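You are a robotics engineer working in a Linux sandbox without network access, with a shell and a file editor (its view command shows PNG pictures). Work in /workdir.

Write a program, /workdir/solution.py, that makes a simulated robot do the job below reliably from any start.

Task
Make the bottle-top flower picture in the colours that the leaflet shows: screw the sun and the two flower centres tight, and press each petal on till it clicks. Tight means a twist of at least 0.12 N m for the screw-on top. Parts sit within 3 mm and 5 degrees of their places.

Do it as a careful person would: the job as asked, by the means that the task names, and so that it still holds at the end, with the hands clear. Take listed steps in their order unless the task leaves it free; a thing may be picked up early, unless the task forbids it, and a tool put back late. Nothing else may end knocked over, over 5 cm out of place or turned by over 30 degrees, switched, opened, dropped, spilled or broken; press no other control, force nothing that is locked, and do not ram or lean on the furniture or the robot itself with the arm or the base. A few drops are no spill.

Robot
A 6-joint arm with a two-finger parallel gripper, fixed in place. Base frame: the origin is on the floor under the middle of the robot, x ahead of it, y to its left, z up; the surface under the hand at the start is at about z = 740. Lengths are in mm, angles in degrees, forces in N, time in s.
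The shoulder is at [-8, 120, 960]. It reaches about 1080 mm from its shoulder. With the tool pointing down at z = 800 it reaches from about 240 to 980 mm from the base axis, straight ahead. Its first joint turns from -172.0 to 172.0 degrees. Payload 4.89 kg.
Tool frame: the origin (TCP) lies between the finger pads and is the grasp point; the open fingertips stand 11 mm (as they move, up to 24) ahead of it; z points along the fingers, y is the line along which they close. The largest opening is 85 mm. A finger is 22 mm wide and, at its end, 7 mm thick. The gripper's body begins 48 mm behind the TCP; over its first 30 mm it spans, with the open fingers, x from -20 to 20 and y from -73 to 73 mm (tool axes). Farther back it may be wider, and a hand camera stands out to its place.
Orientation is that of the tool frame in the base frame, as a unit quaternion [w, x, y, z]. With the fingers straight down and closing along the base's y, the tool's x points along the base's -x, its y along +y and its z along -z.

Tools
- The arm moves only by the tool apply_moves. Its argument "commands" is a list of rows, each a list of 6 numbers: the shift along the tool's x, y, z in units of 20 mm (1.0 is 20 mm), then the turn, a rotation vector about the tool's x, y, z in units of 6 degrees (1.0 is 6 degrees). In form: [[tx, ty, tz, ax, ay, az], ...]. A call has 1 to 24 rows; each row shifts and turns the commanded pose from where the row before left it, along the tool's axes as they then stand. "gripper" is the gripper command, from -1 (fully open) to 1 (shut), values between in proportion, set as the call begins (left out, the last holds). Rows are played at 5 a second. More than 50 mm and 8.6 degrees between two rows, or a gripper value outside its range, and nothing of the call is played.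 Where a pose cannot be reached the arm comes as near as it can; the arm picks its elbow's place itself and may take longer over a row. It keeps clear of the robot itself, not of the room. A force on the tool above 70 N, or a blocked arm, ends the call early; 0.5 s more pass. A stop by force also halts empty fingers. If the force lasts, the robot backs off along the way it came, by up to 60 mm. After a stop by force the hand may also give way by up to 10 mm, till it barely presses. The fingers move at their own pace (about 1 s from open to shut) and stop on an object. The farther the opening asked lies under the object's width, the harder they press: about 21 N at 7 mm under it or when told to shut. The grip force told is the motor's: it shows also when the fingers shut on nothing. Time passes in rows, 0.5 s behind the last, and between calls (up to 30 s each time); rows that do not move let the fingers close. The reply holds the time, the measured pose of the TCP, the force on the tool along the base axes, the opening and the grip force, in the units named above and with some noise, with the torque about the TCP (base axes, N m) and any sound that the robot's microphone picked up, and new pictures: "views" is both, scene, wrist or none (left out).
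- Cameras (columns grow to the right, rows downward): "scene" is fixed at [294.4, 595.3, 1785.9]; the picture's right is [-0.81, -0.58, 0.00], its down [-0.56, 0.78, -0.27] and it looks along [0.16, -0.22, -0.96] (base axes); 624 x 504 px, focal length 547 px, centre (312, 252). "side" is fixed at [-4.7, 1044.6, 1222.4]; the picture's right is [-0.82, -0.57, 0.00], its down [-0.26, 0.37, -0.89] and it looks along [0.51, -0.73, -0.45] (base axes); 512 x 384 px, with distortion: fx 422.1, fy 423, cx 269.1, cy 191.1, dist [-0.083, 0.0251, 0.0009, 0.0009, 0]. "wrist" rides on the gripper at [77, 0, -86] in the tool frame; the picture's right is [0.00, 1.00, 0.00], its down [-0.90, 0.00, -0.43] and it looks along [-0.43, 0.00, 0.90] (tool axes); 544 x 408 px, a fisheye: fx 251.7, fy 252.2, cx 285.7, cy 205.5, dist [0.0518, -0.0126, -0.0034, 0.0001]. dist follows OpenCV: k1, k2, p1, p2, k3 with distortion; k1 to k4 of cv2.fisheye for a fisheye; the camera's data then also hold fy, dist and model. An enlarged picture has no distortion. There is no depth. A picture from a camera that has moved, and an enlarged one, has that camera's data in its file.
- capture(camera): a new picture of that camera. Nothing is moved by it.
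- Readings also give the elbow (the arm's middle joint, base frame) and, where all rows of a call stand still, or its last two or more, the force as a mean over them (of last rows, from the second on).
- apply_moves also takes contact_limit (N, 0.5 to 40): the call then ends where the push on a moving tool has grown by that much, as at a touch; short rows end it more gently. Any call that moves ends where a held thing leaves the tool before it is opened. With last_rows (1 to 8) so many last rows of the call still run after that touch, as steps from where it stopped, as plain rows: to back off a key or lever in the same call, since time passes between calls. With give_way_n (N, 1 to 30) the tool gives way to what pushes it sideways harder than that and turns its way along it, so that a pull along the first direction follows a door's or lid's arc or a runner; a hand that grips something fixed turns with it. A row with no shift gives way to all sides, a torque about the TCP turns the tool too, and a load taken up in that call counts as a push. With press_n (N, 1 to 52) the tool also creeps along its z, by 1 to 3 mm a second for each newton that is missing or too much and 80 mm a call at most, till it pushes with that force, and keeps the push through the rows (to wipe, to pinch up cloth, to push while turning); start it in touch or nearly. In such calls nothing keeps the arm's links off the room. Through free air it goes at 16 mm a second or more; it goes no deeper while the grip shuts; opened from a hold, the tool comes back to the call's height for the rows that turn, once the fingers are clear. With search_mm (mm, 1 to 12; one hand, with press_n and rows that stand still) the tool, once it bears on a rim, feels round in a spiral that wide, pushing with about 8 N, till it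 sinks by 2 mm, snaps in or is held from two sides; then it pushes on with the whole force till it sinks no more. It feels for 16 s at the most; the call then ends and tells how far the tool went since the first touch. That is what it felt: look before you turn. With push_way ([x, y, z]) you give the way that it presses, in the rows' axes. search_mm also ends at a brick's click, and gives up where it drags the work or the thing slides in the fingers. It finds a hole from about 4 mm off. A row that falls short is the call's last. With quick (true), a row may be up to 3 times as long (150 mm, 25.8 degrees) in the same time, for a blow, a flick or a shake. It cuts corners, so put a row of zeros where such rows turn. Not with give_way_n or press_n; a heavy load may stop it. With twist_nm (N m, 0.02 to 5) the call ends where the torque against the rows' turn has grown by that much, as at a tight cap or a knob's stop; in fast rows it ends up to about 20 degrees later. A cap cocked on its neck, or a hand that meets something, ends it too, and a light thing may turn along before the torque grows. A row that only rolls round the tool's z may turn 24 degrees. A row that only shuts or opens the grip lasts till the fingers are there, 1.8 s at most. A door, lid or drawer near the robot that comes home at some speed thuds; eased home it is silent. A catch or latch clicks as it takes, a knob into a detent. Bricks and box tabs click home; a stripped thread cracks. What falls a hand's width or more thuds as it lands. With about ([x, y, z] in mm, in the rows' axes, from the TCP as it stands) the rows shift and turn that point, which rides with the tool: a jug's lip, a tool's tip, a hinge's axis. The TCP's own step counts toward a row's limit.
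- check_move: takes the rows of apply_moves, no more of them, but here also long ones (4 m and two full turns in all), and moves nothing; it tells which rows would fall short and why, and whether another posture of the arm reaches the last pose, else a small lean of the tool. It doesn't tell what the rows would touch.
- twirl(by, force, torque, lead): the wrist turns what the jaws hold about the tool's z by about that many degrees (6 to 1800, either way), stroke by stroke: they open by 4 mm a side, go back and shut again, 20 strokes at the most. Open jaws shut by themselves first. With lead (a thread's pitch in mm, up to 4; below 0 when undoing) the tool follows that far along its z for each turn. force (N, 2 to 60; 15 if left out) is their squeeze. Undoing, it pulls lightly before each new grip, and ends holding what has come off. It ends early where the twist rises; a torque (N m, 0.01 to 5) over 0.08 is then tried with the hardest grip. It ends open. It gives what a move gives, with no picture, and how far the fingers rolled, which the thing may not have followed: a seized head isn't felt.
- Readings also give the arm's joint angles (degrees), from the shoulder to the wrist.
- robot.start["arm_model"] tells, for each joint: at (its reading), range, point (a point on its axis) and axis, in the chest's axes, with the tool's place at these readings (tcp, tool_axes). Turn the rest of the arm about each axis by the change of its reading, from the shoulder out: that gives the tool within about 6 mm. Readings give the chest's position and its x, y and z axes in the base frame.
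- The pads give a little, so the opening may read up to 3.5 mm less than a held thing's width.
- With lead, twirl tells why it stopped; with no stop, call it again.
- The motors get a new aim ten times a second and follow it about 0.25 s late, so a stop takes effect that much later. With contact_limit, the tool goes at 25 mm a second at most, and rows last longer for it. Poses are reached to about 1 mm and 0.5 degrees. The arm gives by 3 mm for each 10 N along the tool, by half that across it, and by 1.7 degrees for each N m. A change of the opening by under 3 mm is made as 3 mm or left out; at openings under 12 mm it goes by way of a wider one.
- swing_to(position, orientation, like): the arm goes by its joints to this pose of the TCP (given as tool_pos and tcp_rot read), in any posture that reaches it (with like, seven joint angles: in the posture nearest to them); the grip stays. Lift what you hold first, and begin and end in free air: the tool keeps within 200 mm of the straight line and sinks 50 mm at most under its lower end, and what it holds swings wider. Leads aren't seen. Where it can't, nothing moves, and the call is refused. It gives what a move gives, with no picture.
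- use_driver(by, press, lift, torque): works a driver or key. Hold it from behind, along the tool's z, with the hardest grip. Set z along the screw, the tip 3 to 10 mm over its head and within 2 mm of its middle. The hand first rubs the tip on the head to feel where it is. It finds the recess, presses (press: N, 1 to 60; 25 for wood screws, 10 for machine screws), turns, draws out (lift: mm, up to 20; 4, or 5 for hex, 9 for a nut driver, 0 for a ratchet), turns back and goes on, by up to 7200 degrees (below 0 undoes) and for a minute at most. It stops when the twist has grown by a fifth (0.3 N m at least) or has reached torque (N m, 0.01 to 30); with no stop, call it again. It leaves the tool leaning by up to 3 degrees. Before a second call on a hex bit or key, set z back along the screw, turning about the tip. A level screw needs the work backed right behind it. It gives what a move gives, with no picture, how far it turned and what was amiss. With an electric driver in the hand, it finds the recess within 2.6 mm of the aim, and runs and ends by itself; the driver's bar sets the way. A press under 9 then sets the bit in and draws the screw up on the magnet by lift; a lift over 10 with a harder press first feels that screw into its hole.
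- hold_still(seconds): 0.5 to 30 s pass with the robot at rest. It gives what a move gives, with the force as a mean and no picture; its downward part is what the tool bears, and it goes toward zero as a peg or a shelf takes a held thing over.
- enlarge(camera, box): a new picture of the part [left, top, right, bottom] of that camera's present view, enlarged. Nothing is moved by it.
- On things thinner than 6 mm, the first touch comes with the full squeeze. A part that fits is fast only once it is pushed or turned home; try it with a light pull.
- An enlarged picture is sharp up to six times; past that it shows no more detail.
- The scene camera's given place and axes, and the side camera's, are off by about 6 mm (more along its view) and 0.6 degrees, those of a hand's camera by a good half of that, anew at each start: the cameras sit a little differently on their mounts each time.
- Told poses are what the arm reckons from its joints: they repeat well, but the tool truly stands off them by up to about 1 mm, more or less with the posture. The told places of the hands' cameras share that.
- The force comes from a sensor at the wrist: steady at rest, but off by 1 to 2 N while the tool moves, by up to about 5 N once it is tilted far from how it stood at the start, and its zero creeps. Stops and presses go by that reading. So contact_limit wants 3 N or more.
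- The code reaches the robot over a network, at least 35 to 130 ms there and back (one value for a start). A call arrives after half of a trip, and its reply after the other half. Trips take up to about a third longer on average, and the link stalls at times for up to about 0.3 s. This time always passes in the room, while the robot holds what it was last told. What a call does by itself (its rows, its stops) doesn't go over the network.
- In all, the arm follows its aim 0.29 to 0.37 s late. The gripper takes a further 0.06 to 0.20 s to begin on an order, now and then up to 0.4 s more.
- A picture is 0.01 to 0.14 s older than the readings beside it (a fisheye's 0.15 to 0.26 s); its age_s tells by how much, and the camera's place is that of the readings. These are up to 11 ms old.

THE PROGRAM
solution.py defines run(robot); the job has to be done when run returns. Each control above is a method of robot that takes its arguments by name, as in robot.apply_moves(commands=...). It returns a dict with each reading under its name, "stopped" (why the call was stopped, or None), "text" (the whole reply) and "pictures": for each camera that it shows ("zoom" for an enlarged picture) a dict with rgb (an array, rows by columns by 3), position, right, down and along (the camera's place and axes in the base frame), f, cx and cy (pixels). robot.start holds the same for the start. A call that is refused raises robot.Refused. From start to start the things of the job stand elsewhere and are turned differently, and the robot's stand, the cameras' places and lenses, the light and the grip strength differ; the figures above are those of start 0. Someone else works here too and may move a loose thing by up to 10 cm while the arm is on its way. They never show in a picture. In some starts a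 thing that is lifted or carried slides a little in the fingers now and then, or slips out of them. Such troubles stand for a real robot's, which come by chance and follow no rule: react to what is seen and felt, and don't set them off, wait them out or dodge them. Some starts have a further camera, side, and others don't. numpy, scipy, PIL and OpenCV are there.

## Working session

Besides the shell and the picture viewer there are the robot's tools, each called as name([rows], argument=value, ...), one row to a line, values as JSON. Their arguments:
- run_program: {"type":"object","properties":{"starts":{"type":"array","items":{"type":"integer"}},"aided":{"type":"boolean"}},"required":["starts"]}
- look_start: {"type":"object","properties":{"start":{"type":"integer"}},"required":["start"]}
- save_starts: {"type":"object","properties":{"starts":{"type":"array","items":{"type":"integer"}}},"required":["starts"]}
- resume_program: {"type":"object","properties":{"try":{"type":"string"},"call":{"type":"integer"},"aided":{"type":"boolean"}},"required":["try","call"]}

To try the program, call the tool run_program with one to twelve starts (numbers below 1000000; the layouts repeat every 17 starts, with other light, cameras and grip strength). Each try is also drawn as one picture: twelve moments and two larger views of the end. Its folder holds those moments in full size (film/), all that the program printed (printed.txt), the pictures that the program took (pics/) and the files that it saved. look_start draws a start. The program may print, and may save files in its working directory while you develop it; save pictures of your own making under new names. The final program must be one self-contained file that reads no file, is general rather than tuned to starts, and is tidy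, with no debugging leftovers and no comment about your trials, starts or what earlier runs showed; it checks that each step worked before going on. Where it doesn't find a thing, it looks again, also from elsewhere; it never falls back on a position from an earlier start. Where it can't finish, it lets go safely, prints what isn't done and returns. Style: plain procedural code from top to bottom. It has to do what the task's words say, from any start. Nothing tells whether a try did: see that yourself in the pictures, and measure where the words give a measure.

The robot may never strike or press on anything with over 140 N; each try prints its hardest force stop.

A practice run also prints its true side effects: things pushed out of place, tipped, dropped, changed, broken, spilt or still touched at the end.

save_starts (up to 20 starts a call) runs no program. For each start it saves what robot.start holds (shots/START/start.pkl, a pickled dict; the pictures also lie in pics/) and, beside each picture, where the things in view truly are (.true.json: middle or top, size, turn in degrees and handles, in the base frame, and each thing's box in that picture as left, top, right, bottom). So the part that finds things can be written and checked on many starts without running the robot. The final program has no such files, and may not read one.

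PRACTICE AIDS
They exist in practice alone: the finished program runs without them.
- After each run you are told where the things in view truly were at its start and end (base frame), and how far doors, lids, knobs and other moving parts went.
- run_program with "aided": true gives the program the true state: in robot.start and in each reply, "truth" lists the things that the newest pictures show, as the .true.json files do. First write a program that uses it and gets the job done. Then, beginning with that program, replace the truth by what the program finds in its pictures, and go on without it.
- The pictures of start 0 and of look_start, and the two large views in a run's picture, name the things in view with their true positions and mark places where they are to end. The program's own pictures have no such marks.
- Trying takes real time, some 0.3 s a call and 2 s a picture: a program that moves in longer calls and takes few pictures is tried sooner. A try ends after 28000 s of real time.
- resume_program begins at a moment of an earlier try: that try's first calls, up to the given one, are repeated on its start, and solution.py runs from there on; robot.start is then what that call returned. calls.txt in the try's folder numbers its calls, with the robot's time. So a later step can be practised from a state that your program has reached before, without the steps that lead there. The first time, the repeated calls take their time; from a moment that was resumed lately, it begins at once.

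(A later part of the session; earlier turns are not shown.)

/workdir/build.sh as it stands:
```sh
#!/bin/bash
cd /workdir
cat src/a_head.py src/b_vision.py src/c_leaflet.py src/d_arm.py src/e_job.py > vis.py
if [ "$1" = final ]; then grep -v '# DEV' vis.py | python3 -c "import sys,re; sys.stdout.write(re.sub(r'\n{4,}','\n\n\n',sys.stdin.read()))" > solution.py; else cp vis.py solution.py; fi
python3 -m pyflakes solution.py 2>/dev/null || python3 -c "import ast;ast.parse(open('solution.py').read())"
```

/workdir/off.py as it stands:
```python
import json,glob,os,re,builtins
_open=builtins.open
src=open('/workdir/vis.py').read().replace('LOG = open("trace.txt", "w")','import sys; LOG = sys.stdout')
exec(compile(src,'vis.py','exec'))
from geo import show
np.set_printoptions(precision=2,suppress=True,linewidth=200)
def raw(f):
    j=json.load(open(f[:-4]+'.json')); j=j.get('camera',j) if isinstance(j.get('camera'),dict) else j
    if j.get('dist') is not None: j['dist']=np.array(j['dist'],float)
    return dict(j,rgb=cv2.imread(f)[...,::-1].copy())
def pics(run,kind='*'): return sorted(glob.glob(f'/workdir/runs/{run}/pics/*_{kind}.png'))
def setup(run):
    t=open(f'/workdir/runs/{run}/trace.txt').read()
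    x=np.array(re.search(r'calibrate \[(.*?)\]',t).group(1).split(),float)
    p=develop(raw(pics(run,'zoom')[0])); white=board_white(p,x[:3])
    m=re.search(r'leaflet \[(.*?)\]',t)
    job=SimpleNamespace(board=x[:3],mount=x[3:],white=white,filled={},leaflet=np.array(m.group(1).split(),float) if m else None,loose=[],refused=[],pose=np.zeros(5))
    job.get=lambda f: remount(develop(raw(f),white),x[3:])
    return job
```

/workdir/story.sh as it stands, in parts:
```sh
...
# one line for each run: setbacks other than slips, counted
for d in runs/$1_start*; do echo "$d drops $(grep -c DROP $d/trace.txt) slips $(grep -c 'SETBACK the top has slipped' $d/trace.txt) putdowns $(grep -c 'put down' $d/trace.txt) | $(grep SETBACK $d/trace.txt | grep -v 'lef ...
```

```bash
cd /workdir && cmp solution.py runs/028_start71/solution.py && echo same; ls runs/028_start82 runs/028_start82/film | head -40; head -30 runs/028_start82/calls.txt | cut -c1-220; for d in runs/028_start*; do echo $d twirl $(grep -c twirl $d/calls.txt) snap $(grep -c -i "snap" $d/calls.txt) ; done
```

```text
same
runs/028_start82:
calls.txt
film
film.png
pics
printed.txt
solution.py

runs/028_start82/film:
00_0s.png
01_22s.png
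02_94s.png
03_116s.png
04_148s.png
05_187s.png
06_276s.png
07_339s.png
08_468s.png
09_534s.png
10_659s.png
11_776s.png
1 0.2 s capture
2 0.5 s capture
3 2.5 s apply_moves
4 2.6 s capture
5 4.8 s apply_moves
6 4.9 s enlarge
7 8.0 s apply_moves
8 8.1 s enlarge
9 12.9 s apply_moves
10 13.0 s enlarge
11 16.0 s apply_moves
12 16.1 s enlarge
13 19.0 s apply_moves
14 19.1 s capture
15 21.9 s apply_moves
16 22.0 s enlarge
17 24.6 s apply_moves
18 24.7 s enlarge
19 26.0 s apply_moves
20 29.3 s apply_moves
21 29.4 s enlarge
22 31.4 s apply_moves
23 33.6 s apply_moves
24 35.3 s apply_moves
25 38.5 s apply_moves
26 38.6 s enlarge
27 40.9 s apply_moves
28 42.7 s apply_moves
29 44.0 s apply_moves
30 93.9 s twirl
runs/028_start71 twirl 3 snap 0
runs/028_start72 twirl 3 snap 0
runs/028_start73 twirl 3 snap 0
runs/028_start74 twirl 3 snap 0
runs/028_start75 twirl 3 snap 0
runs/028_start76 twirl 3 snap 0
runs/028_start77 twirl 3 snap 0
runs/028_start78 twirl 3 snap 0
runs/028_start79 twirl 3 snap 0
runs/028_start80 twirl 3 snap 0
runs/028_start81 twirl 3 snap 0
runs/028_start82 twirl 3 snap 0
```

View /workdir/runs/028_start82/film.png

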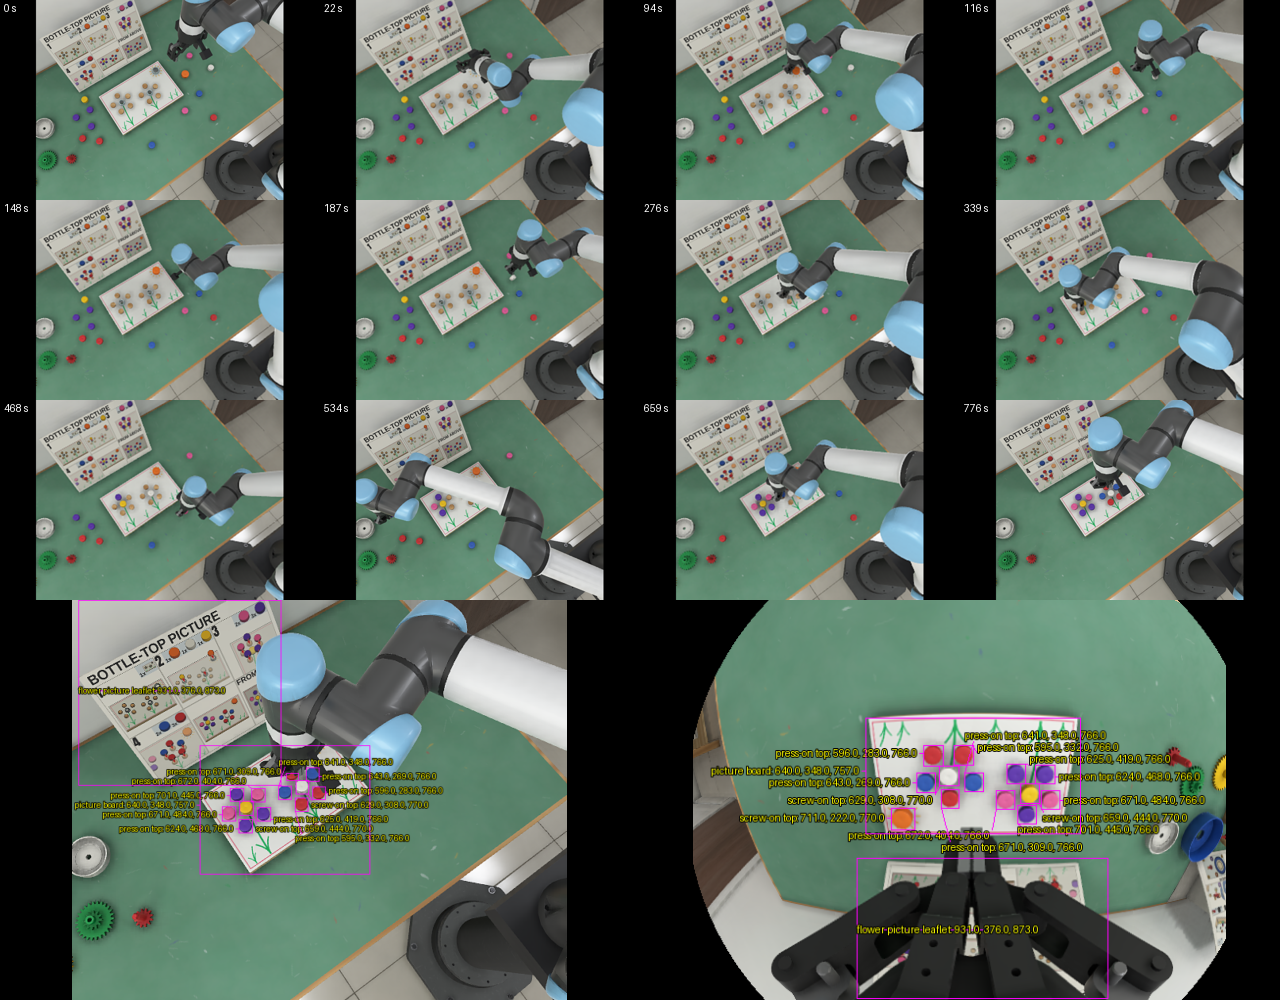

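View /workdir/runs/028_start79/film.png

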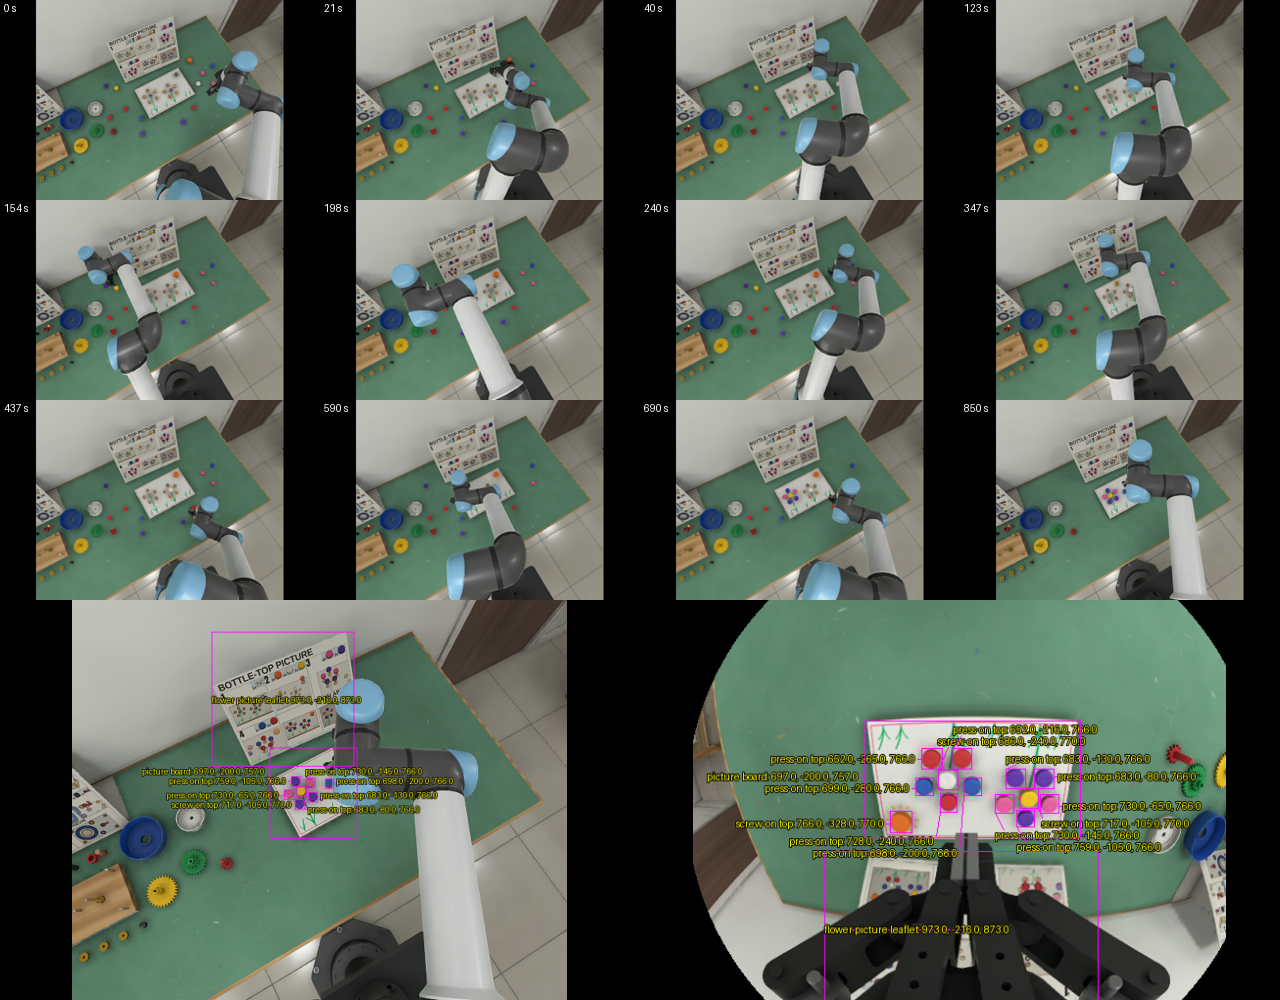

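```bash
cd /workdir && sed -n 30,125p runs/028_start82/calls.txt | tr '\n' ';' | sed 's/apply_moves/m/g'; echo; ls runs/028_start82/pics/*.png | sed 's/.*\///' | head -50 | tr '\n' ' '; echo; ls runs/028_start79/pics/*.png | sed 's/.*\///' | head -60 | tr '\n' ' '
cat > sheet.py <<'E'
import sys,glob,cv2,numpy as np
run,a,b,out=sys.argv[1],int(sys.argv[2]),int(sys.argv[3]),sys.argv[4]
fs=[f for f in sorted(glob.glob(f'/workdir/runs/{run}/pics/*.png')) if a<=int(f.split('/')[-1].split('_')[0])<=b]
ims=[]
for f in fs:
    im=cv2.imread(f); s=300/max(im.shape[:2]); im=cv2.resize(im,None,fx=s,fy=s,interpolation=cv2.INTER_AREA)
    c=np.zeros((300,300,3),np.uint8); c[:im.shape[0],:im.shape[1]]=im
    cv2.putText(c,f.split('/')[-1][:-4],(3,14),0,0.5,(0,255,255),1); ims.append(c)
while len(ims)%5: ims.append(np.zeros((300,300,3),np.uint8))
cv2.imwrite(out,np.vstack([np.hstack(ims[i:i+5]) for i in range(0,len(ims),5)]))
print(len(fs))
E
```

```text
30 93.9 s twirl;31 95.3 s m;32 96.4 s m;33 98.1 s m;34 99.7 s m;35 101.0 s m;36 103.5 s m;37 103.6 s enlarge;38 104.9 s m;39 108.2 s m;40 108.3 s enlarge;41 110.3 s m;42 111.8 s m;43 113.6 s m;44 116.1 s m;45 117.0 s m;46 117.2 s capture;47 119.7 s m;48 119.8 s capture;49 122.9 s m;50 123.0 s enlarge;51 124.6 s m;52 124.7 s enlarge;53 130.3 s m;54 131.6 s m;55 131.8 s enlarge;56 135.5 s m;57 135.7 s enlarge;58 139.8 s m;59 139.9 s enlarge;60 142.5 s m;61 146.7 s m;62 148.2 s m;63 149.8 s m;64 151.3 s m;65 151.4 s capture;66 157.0 s m;67 158.1 s m;68 161.3 s m;69 162.5 s m;70 164.2 s m;71 167.1 s m;72 167.2 s enlarge;73 168.8 s m;74 168.9 s enlarge;75 174.4 s m;76 175.8 s m;77 175.9 s enlarge;78 179.7 s m;79 179.8 s enlarge;80 184.8 s m;81 184.9 s enlarge;82 186.9 s m;83 191.0 s m;84 192.6 s m;85 194.1 s m;86 195.7 s m;87 195.8 s capture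;88 199.2 s m;89 202.5 s m;90 203.6 s m;91 205.3 s m;92 208.6 s m;93 208.7 s enlarge;94 210.0 s m;95 213.3 s m;96 213.4 s enlarge;97 215.4 s m;98 216.9 s m;99 218.7 s m;100 222.8 s m;101 223.0 s enlarge;102 224.6 s m;103 226.4 s m;104 227.8 s m;105 276.1 s twirl;106 277.3 s m;107 278.4 s m;108 279.9 s m;109 281.5 s m;110 282.9 s m;111 285.7 s m;112 285.8 s enlarge;113 287.1 s m;114 290.4 s m;115 290.5 s enlarge;116 292.5 s m;117 294.0 s m;118 295.8 s m;119 295.9 s capture;120 296.0 s capture;121 299.8 s m;122 303.3 s m;123 304.7 s m;124 306.6 s m;125 308.1 s m;
000_scene.png 000_side.png 000_wrist.png 001_scene.png 002_wrist.png 004_wrist.png 006_zoom.png 009_zoom.png 011_zoom.png 014_zoom.png 016_wrist.png 019_zoom.png 021_zoom.png 025_zoom.png 031_zoom.png 045_zoom.png 049_zoom.png 056_wrist.png 058_wrist.png 061_zoom.png 063_zoom.png 067_zoom.png 069_zoom.png 072_zoom.png 079_wrist.png 088_zoom.png 090_zoom.png 093_zoom.png 096_zoom.png 098_zoom.png 105_wrist.png 112_zoom.png 116_zoom.png 122_zoom.png 134_zoom.png 137_zoom.png 142_wrist.png 143_scene.png 149_zoom.png 153_zoom.png 158_zoom.png 166_wrist.png 172_zoom.png 176_zoom.png 181_zoom.png 193_zoom.png 196_zoom.png 201_zoom.png 213_zoom.png 216_zoom.png 
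000_scene.png 000_side.png 000_wrist.png 001_scene.png 002_wrist.png 004_wrist.png 006_zoom.png 009_zoom.png 011_zoom.png 014_zoom.png 016_wrist.png 019_zoom.png 021_zoom.png 025_zoom.png 031_zoom.png 045_zoom.png 049_zoom.png 056_wrist.png 058_wrist.png 061_zoom.png 062_wrist.png 066_zoom.png 068_zoom.png 072_zoom.png 076_zoom.png 078_wrist.png 082_wrist.png 084_zoom.png 088_zoom.png 092_zoom.png 093_wrist.png 095_wrist.png 098_wrist.png 100_wrist.png 101_wrist.png 103_wrist.png 104_zoom.png 106_zoom.png 110_zoom.png 112_zoom.png 114_zoom.png 121_wrist.png 128_zoom.png 131_zoom.png 137_zoom.png 149_zoom.png 152_zoom.png 159_wrist.png 161_wrist.png 163_zoom.png 167_zoom.png 169_zoom.png 171_zoom.png 178_wrist.png 184_zoom.png 186_zoom.png 190_zoom.png 193_zoom.png 195_zoom.png 202_wrist.png 
```

```bash
cd /workdir && python3 sheet.py 028_start82 45 137 my/s82.png && python3 sheet.py 028_start79 45 131 my/s79.png; sed -n 125,200p runs/028_start82/calls.txt | tr '\n' ';' | sed 's/apply_moves/m/g'
```

```text
21
29
125 308.1 s m;126 308.2 s enlarge;127 309.5 s m;128 312.8 s m;129 312.9 s enlarge;130 314.9 s m;131 316.2 s m;132 318.0 s m;133 320.9 s m;134 321.0 s enlarge;135 322.7 s m;136 324.3 s m;137 339.2 s m;138 340.6 s m;139 341.5 s m;140 342.8 s m;141 342.9 s capture;142 346.1 s m;143 349.5 s m;144 350.9 s m;145 352.6 s m;146 354.3 s m;147 354.4 s enlarge;148 355.7 s m;149 359.0 s m;150 359.1 s enlarge;151 361.1 s m;152 362.6 s m;153 364.4 s m;154 367.9 s m;155 368.0 s enlarge;156 369.9 s m;157 371.7 s m;158 373.1 s m;159 422.2 s twirl;160 423.3 s m;161 424.4 s m;162 426.0 s m;163 427.6 s m;164 429.1 s m;165 430.9 s m;166 431.1 s enlarge;167 432.4 s m;168 435.7 s m;169 435.8 s enlarge;170 437.8 s m;171 439.1 s m;172 440.8 s m;173 443.2 s m;174 443.3 s enlarge;175 444.8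 s m;176 446.9 s m;177 448.0 s m;178 449.3 s m;179 450.9 s m;180 452.6 s m;181 454.5 s m;182 456.2 s m;183 457.6 s m;184 460.2 s m;185 460.4 s enlarge;186 461.6 s m;187 465.0 s m;188 465.1 s enlarge;189 467.1 s m;190 468.4 s m;191 470.1 s m;192 474.5 s m;193 474.6 s enlarge;194 476.1 s m;195 478.1 s m;196 479.5 s m;197 480.8 s m;198 482.4 s m;199 484.3 s m;200 486.2 s m;
```

View /workdir/my/s82.png

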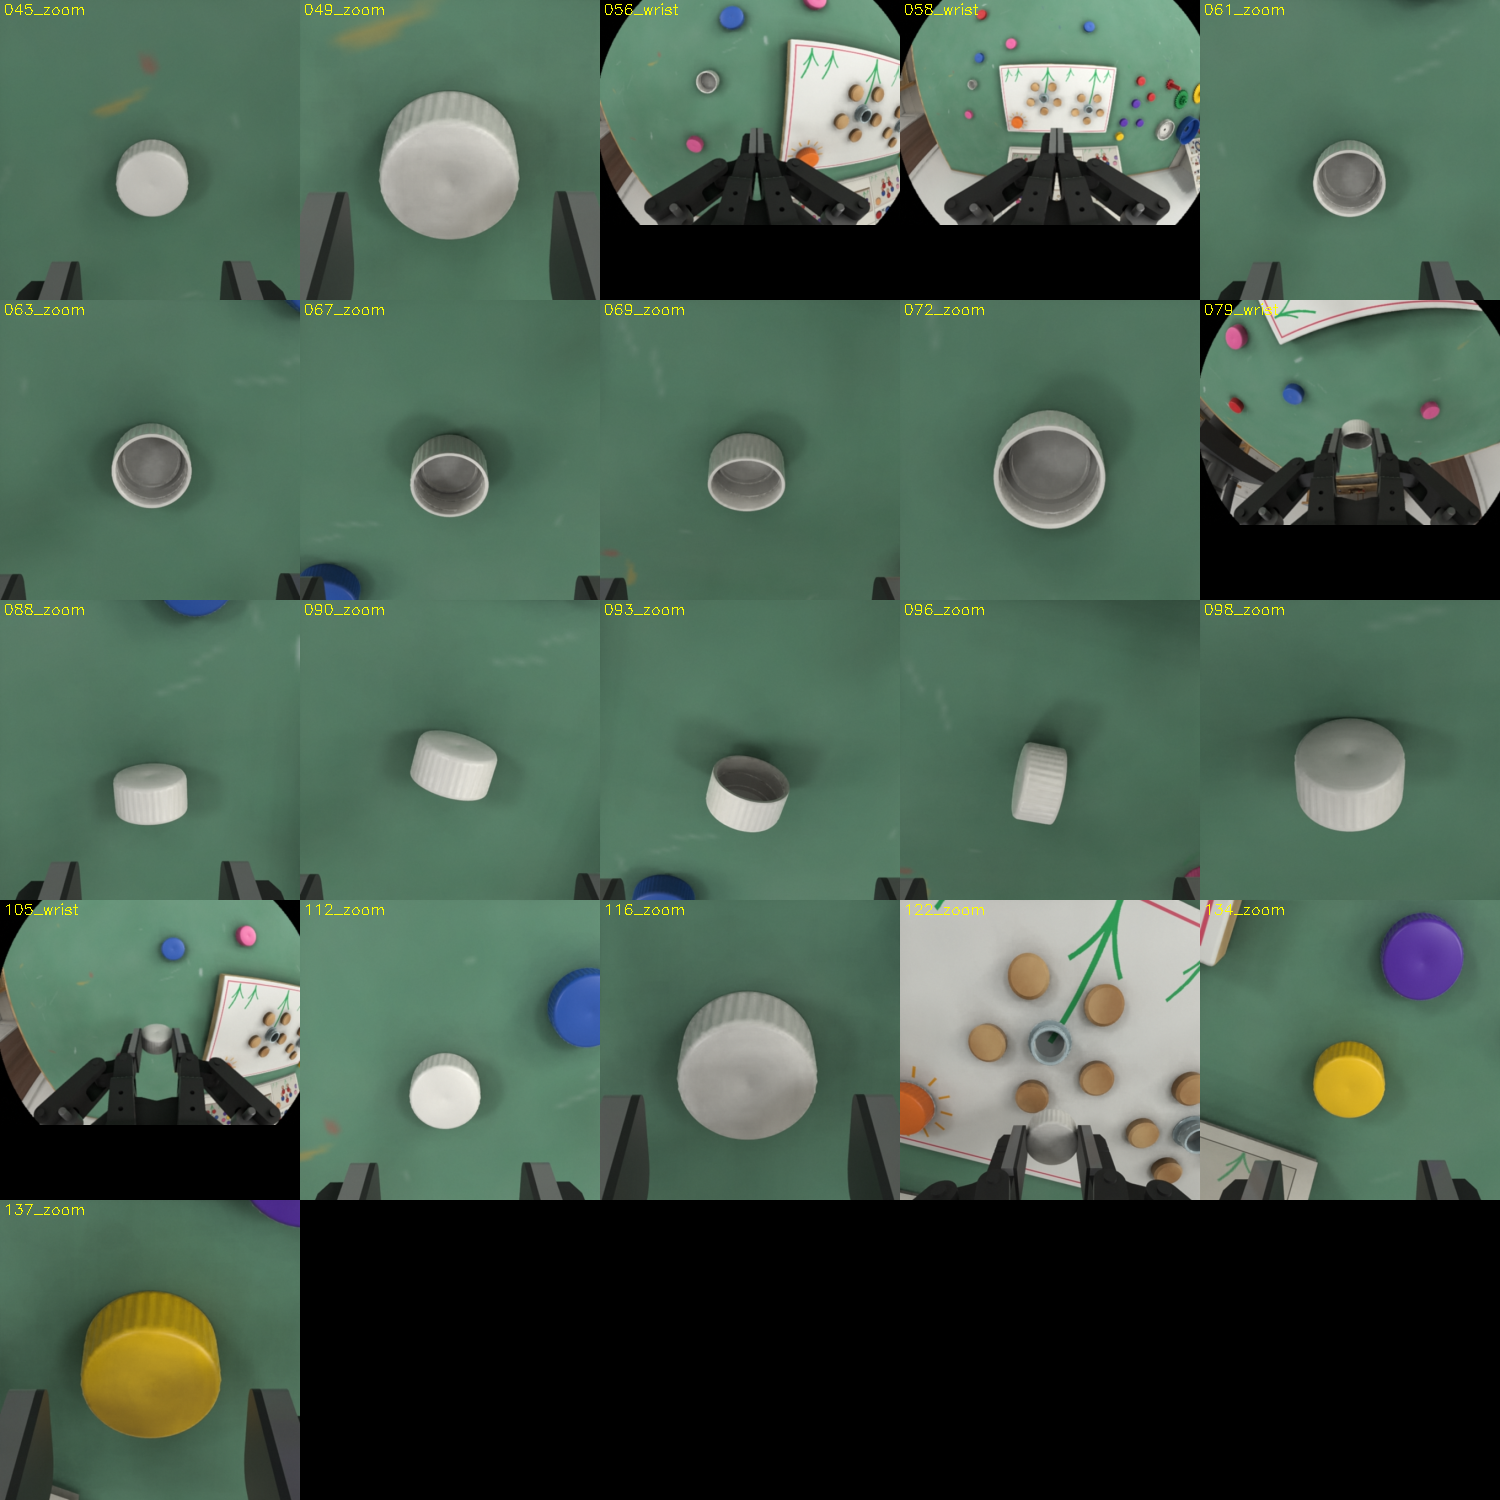

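View /workdir/my/s79.png

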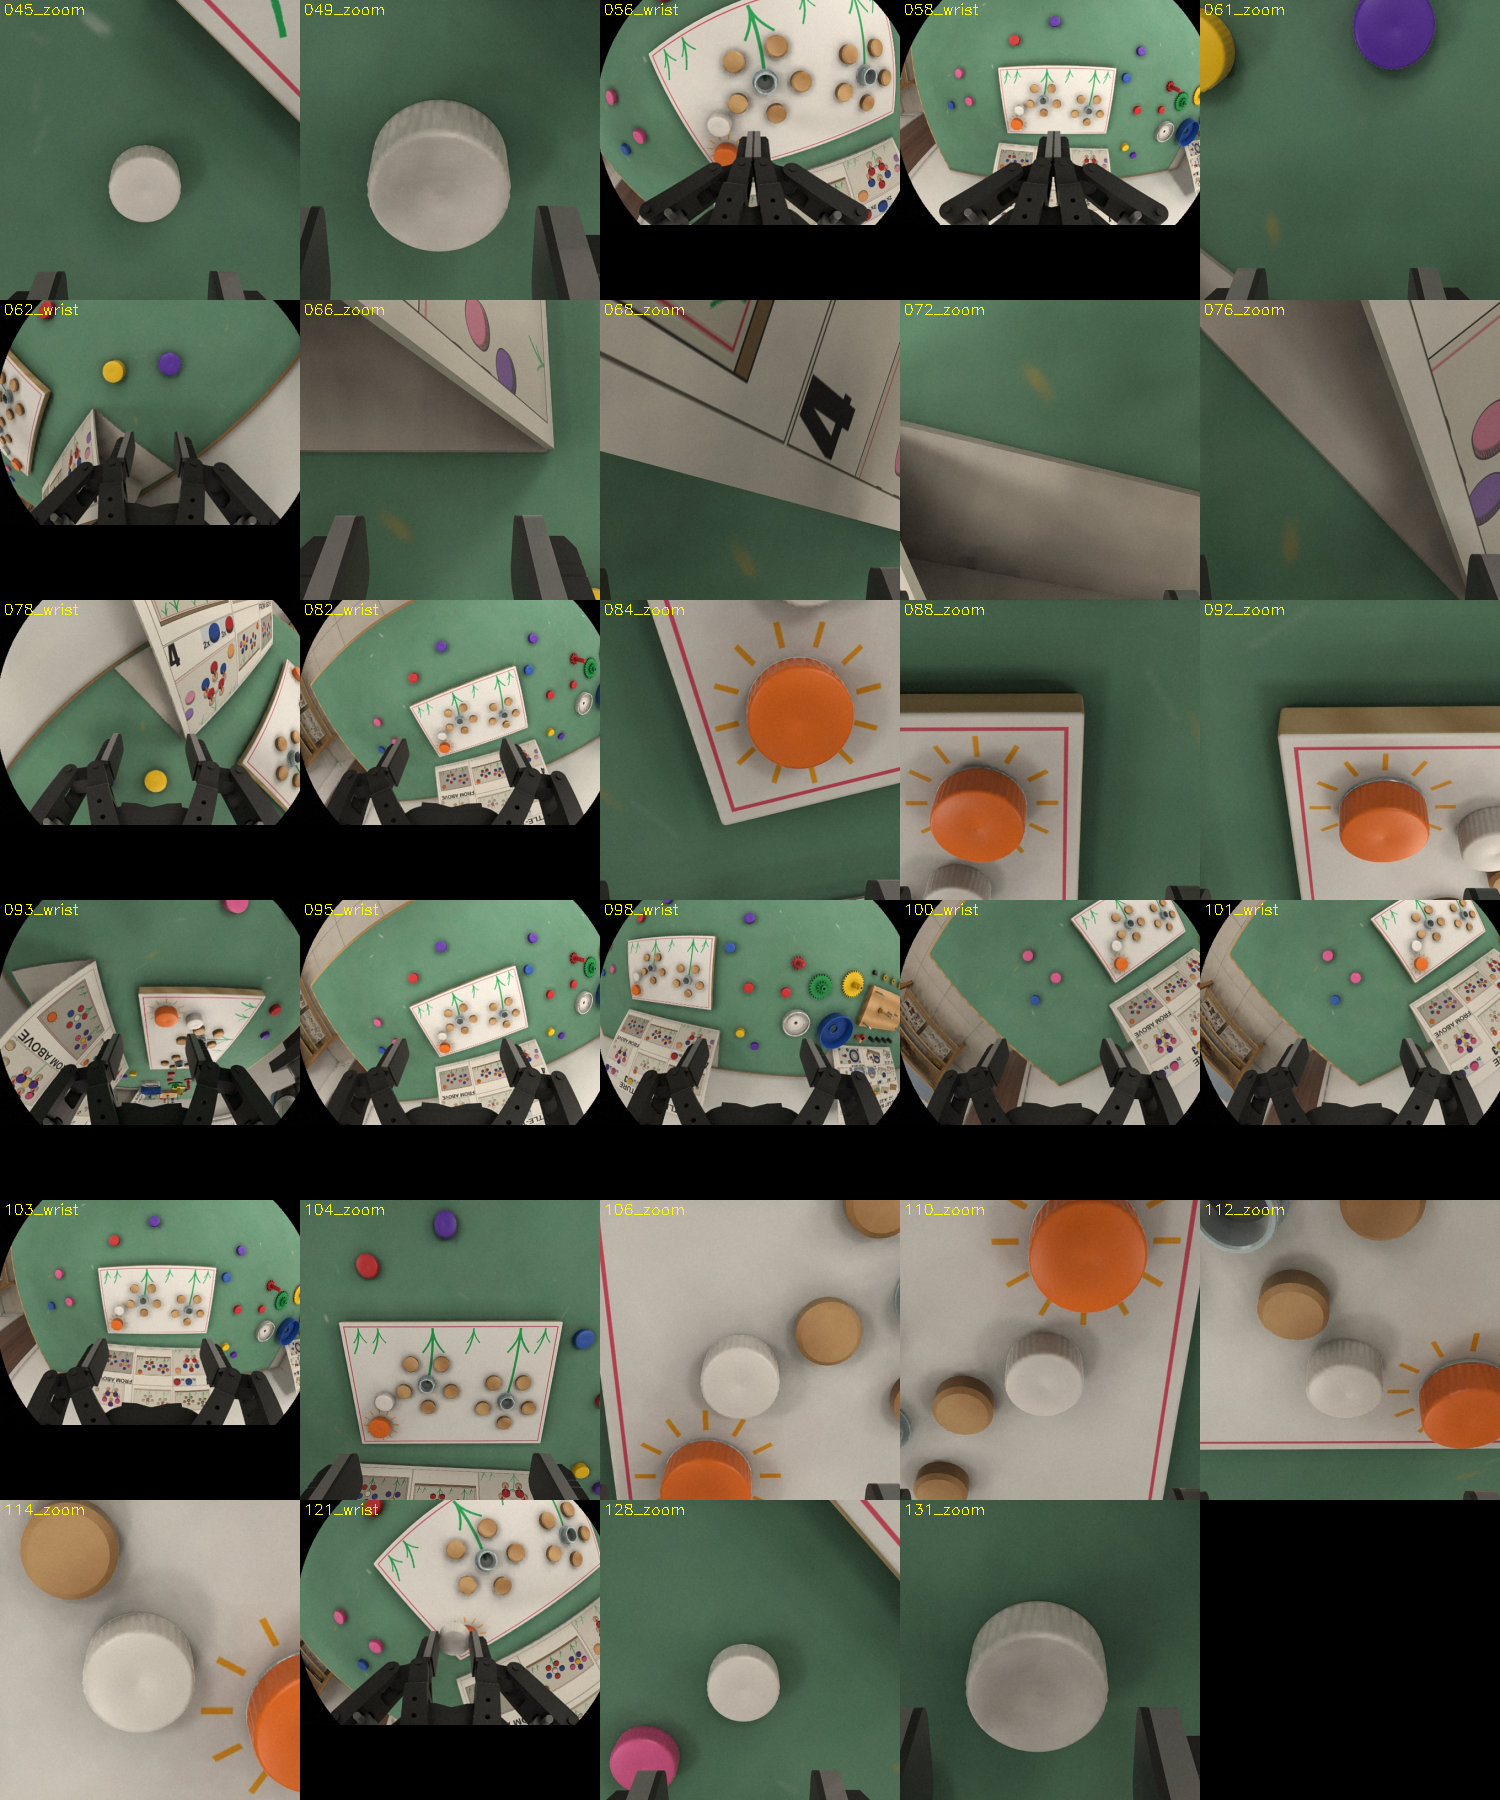

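```bash
cd /workdir && python3 sheet.py 028_start82 142 196 my/s82b.png; grep -h "fallen" runs/02[1-7]_start*/trace.txt | grep -v SETBACK | awk '{print $2, substr($NF,1,4)}' | sort | awk '{a[$1]=a[$1]" "$2} END{for(k in a) print k":"a[k]}' | cut -c1-400; cat runs/028_start82/pics/158_zoom.json | head -40 | tr -d '\n ' | cut -c1-600
```

```text
11
orange: 0.0 0.0 0.16 0.25
purple: 0.0 0.0 0.0 0.06 0.15 0.15 0.15 0.15 0.16 0.16 0.16 0.16 0.16 0.17 0.20 0.21 0.21 0.22 0.22 0.22 0.22 0.22 0.22 0.22 0.22 0.23 0.23 0.24 0.26 0.39 0.63 0.64 0.70 0.84 0.84 0.84 0.84 0.84 0.84 0.84 0.84 0.84 0.85 0.85 0.85 0.85 0.86
red: 0.09 0.33 0.40 0.87 0.89
yellow: 0.0 0.0 0.0 0.0 0.0 0.0 0.0 0.0 0.0 0.0 0.0
white: 0.61 0.68 0.68 0.72 0.73 0.79
pink: 0.0 0.11 0.29 0.29 0.30 0.30 0.31 0.31 0.33 0.33 0.44 0.52 0.58 0.83
blue: 0.37 0.85 0.86 0.87
{"position":[651.0,420.3,921.5],"right":[-0.8072,0.5903,-0.0038],"down":[0.5323,0.7306,0.4276],"along":[0.2551,0.3431,-0.904],"f":424.6,"cx":273.6,"cy":361.6,"age_s":0.176}
```

View /workdir/my/s82b.png

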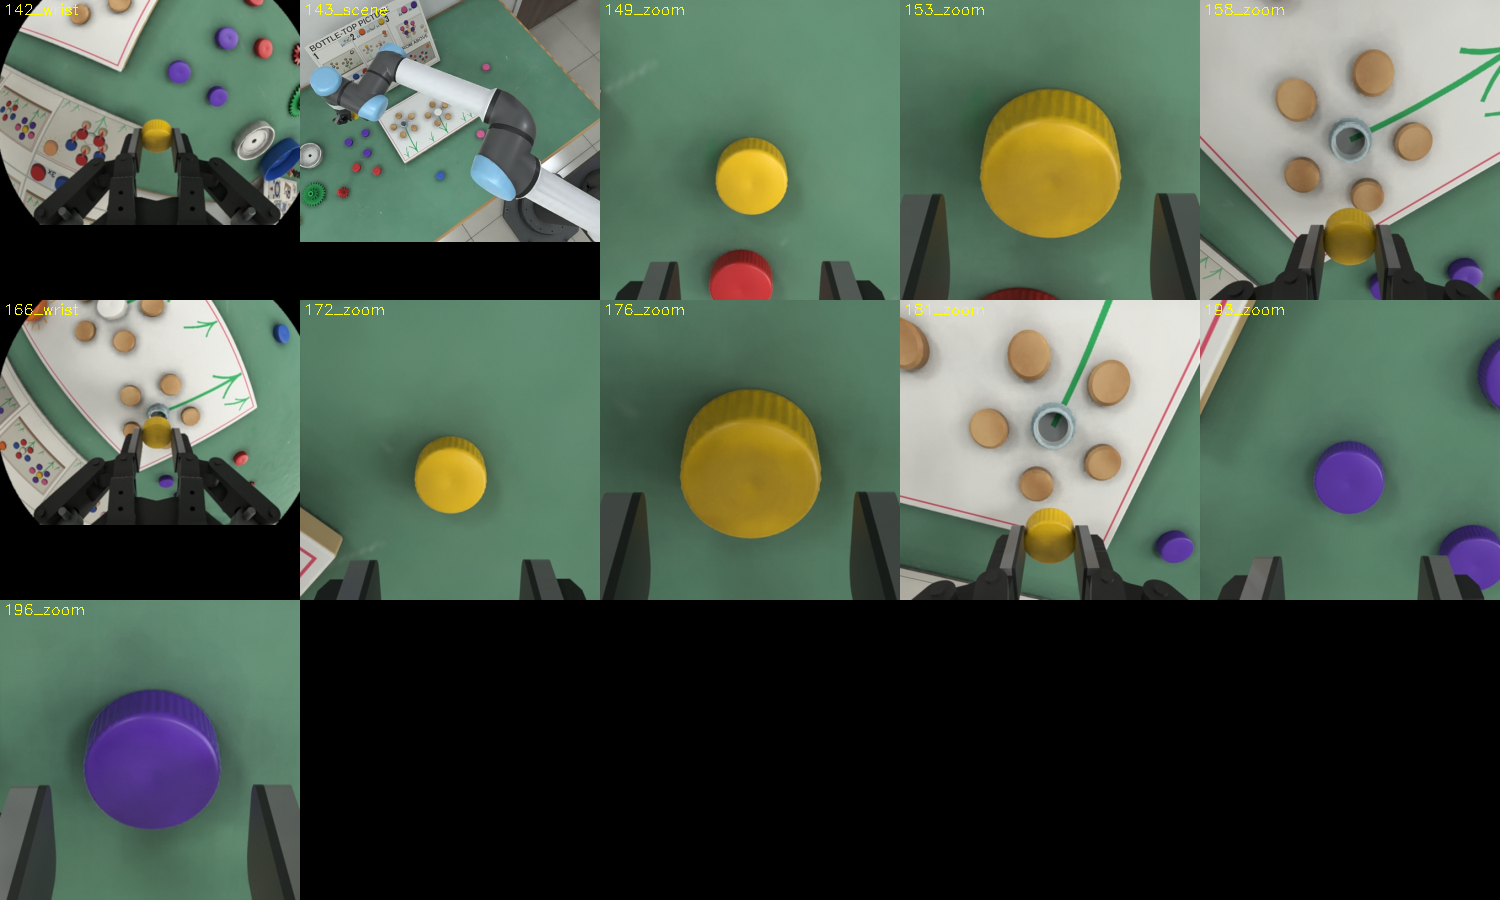

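```bash
cd /workdir && ./build.sh && cp runs/028_start71/solution.py solution.py && python3 - <<'E'
from off import *
ims=[]
for n in ('158','181'):
    im=cv2.imread(f'runs/028_start82/pics/{n}_zoom.png'); h,w=im.shape[:2]
    ims.append(cv2.resize(im[int(h*.62):int(h*.95),int(w*.33):int(w*.66)],(600,600),interpolation=cv2.INTER_CUBIC))
for n in ('166','142'):
    im=cv2.imread(f'runs/028_start82/pics/{n}_wrist.png')
    ims.append(cv2.resize(im[190:300,230:340],(600,600),interpolation=cv2.INTER_CUBIC))
cv2.imwrite('my/h82.png',np.vstack([np.hstack(ims[:2]),np.hstack(ims[2:])]))
E
grep -h " hold " runs/02[5-7]_start*/trace.txt | tr -d '[]' | awk '{print $5-$2, $6, $7}' | python3 -c "
import sys,numpy as np
a=np.loadtxt(sys.stdin); print(len(a)); np.set_printoptions(precision=2,suppress=True,linewidth=200)
print('dx',np.percentile(a[:,0],[0,1,2,5,25,50,75,95,98,99,100])); print('share',np.percentile(a[:,2],[0,1,2,3,5,25,50]))
print(a[(np.abs(a[:,0])>0.9)|(a[:,2]<0.75)])"
```

```text
406
dx [-2.74 -1.56 -1.2  -0.74 -0.35 -0.1   0.17  0.59  0.74  0.92  1.29]
share [0.21 0.62 0.79 0.83 0.88 0.98 1.  ]
[[ 0.92  0.05  1.  ]
 [ 0.95  0.04  1.  ]
 [ 1.02 -0.62  0.9 ]
 [-0.13  0.    0.21]
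 [-2.04 -0.33  1.  ]
 [-1.01 -0.39  0.98]
 [-2.28 -0.36  0.88]
 [-1.54 -0.2   1.  ]
 [-2.26 -0.82  1.  ]
 [ 0.96 -0.21  1.  ]
 [-2.74 -0.39  0.58]
 [-1.18 -0.31  0.98]
 [-0.97 -0.11  1.  ]
 [ 0.91 -0.44  1.  ]
 [-1.2  -0.49  0.96]
 [ 1.29 -0.44  0.92]
 [-1.39  0.15  1.  ]
 [-0.92 -0.49  0.96]
 [ 0.02  0.77  0.69]
 [-0.18  0.48  0.62]
 [ 0.38  0.46  0.56]
 [ 0.16  0.14  0.52]
 [-0.93  0.45  1.  ]
 [-1.09  0.01  1.  ]
 [-1.56  0.34  0.88]
 [-1.54  0.26  0.98]]
```

View /workdir/my/h82.png

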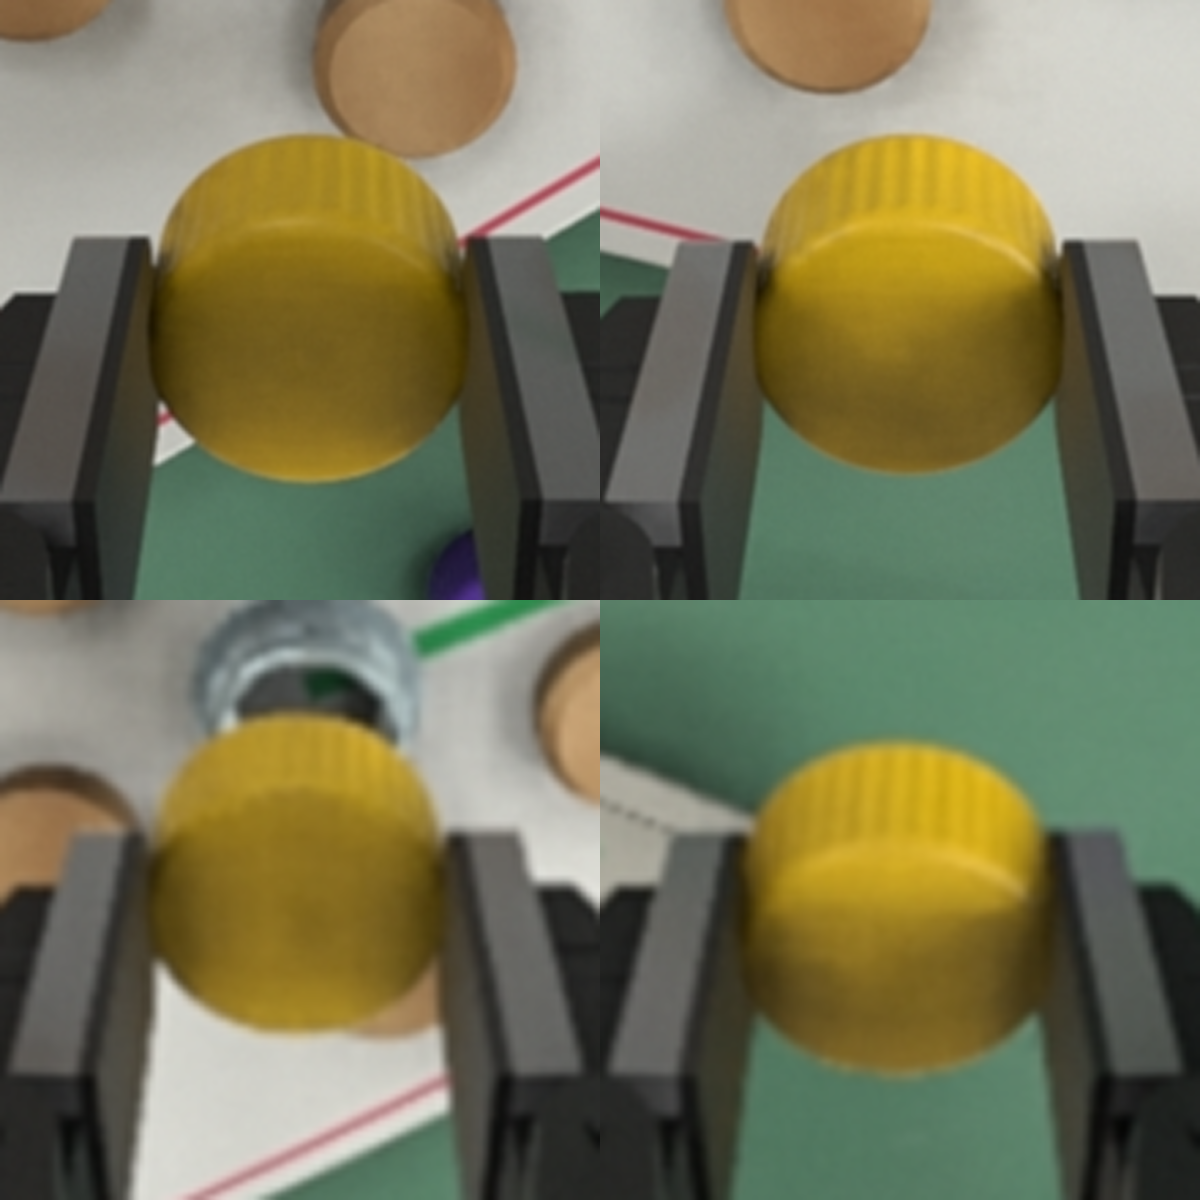

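```bash
cd /workdir && grep -H -B2 -A3 " search " runs/0{1,2}*_start*/trace.txt | grep -E "rim|SETBACK" | sed -E 's/ +/ /g; s/runs\///; s/\/trace.txt//; s/([0-9]\.[0-9])[0-9]+/\1/g' | cut -c1-120 | tail -40; echo; grep -h "SETBACK" runs/02[1-7]_start*/trace.txt | sed -E 's/ *SETBACK //; s/ *\[.*//; s/stopped in row [0-9]+//; s/(red|blue|purple|pink|yellow|orange)/C/' | cut -c1-90| sort | uniq -c | sort -rn | head -30
```

```text
024_start6- rim again 773.2 [-5.4 -6.1]
024_start6- SETBACK the petal didn't go onto its peg [622.1 205.9 800.3 5.6 -0.3]
024_start6- rim 773.3 [0.2 0.3]
024_start6- rim again 773.3 [1.0 2.0]
024_start6- SETBACK the petal didn't go onto its peg [630.5 215.5 800.3 6.0 -0.0]
024_start6- rim 773.7 [ 0.4 -0.2]
024_start6- rim again 773.7 [ 1.9 -3.6]
024_start6- SETBACK the petal didn't go onto its peg [631.7 209. 800.7 5.9 0.3]
024_start6- rim 773.1 [0.6 0.0]
024_start6- rim again 773.2 [ 2.8 -1.1 ]
024_start6- SETBACK the petal didn't go onto its peg [631.1 212.4 800.2 5.6 -0.6]
024_start6- rim 773.3 [-0.0 0.4]
024_start6- rim again 773.1 [0.5 3.1]
024_start6- SETBACK the petal didn't go onto its peg [627.7 216.1 800.4 6.0 0.2]
025_start2- rim 773.6 [ 0.3 -0.6]
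025_start2- rim again 766.7 [-1.5 -2.4]
026_start39- rim 767.4 [0.3 0.2]
026_start39- rim again 761.7 [-0.1 -0.7 ]
026_start55- rim 765.5 [0.2 0.9]
026_start55- rim again 759.6 [0.8 2.2]
026_start55- rim 767.6 [ 1.2 -0.4]
026_start55- rim again 761.6 [-0.6 -0.4]
027_start54- rim 773.2 [0.6 0.7]
027_start54- rim again 766.2 [-2.2 -1.4]
027_start54- rim 767.7 [0.0 0.4 ]
027_start54- rim again 761.5 [ 0.7 -1.3]
027_start60- rim 767.7 [0.3 0.5]
027_start60- rim again 761.5 [-0.6 -1.3]
027_start63- rim 767.4 [ 0.1 -0.2]
027_start63- rim again 761.7 [-1.5 -0.3]
027_start64- rim 765.6 [-0. 0.2]
027_start64- rim again 758.7 [ 0.8 -1.1]
027_start66- rim 767.5 [-0.2 0.1]
027_start66- rim again 761.6 [ 0.3 -1.5 ]
027_start66- rim 768.0 [-0.0 0.1]
027_start66- rim again 761.7 [ 0.3 -2.0]
027_start70- rim 767.3 [-0.5 -0.0]
027_start70- rim again 761.5 [-0.7 0.9]
027_start70- rim 767.7 [0.8 0.3]
027_start70- rim again 761.5 [-0.6 -0.4]

    274 the arm fell short
    125 the held thing left the tool
     33 no C top lies where one seemed to be
     31 the C top has been moved
     25 the top is out of reach
     25 no loose C top is to be seen
     17 the fallen top is stuck
     14 the fingers missed the C top
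     12 the top has slipped out of the fingers
     12 no loose C top lies where one seemed to be
      8 the petal didn't go onto its peg
      7 the top has slid in the fingers
      4 the top didn't screw down
      4 the petal didn't click
      3 the top won't stand upright
      3 no white top lies where one seemed to be
      3 : the held thing left the tool; the commanded pose is now the measuC one
      2 the white top has been moved
      1 no loose white top lies where one seemed to be
```

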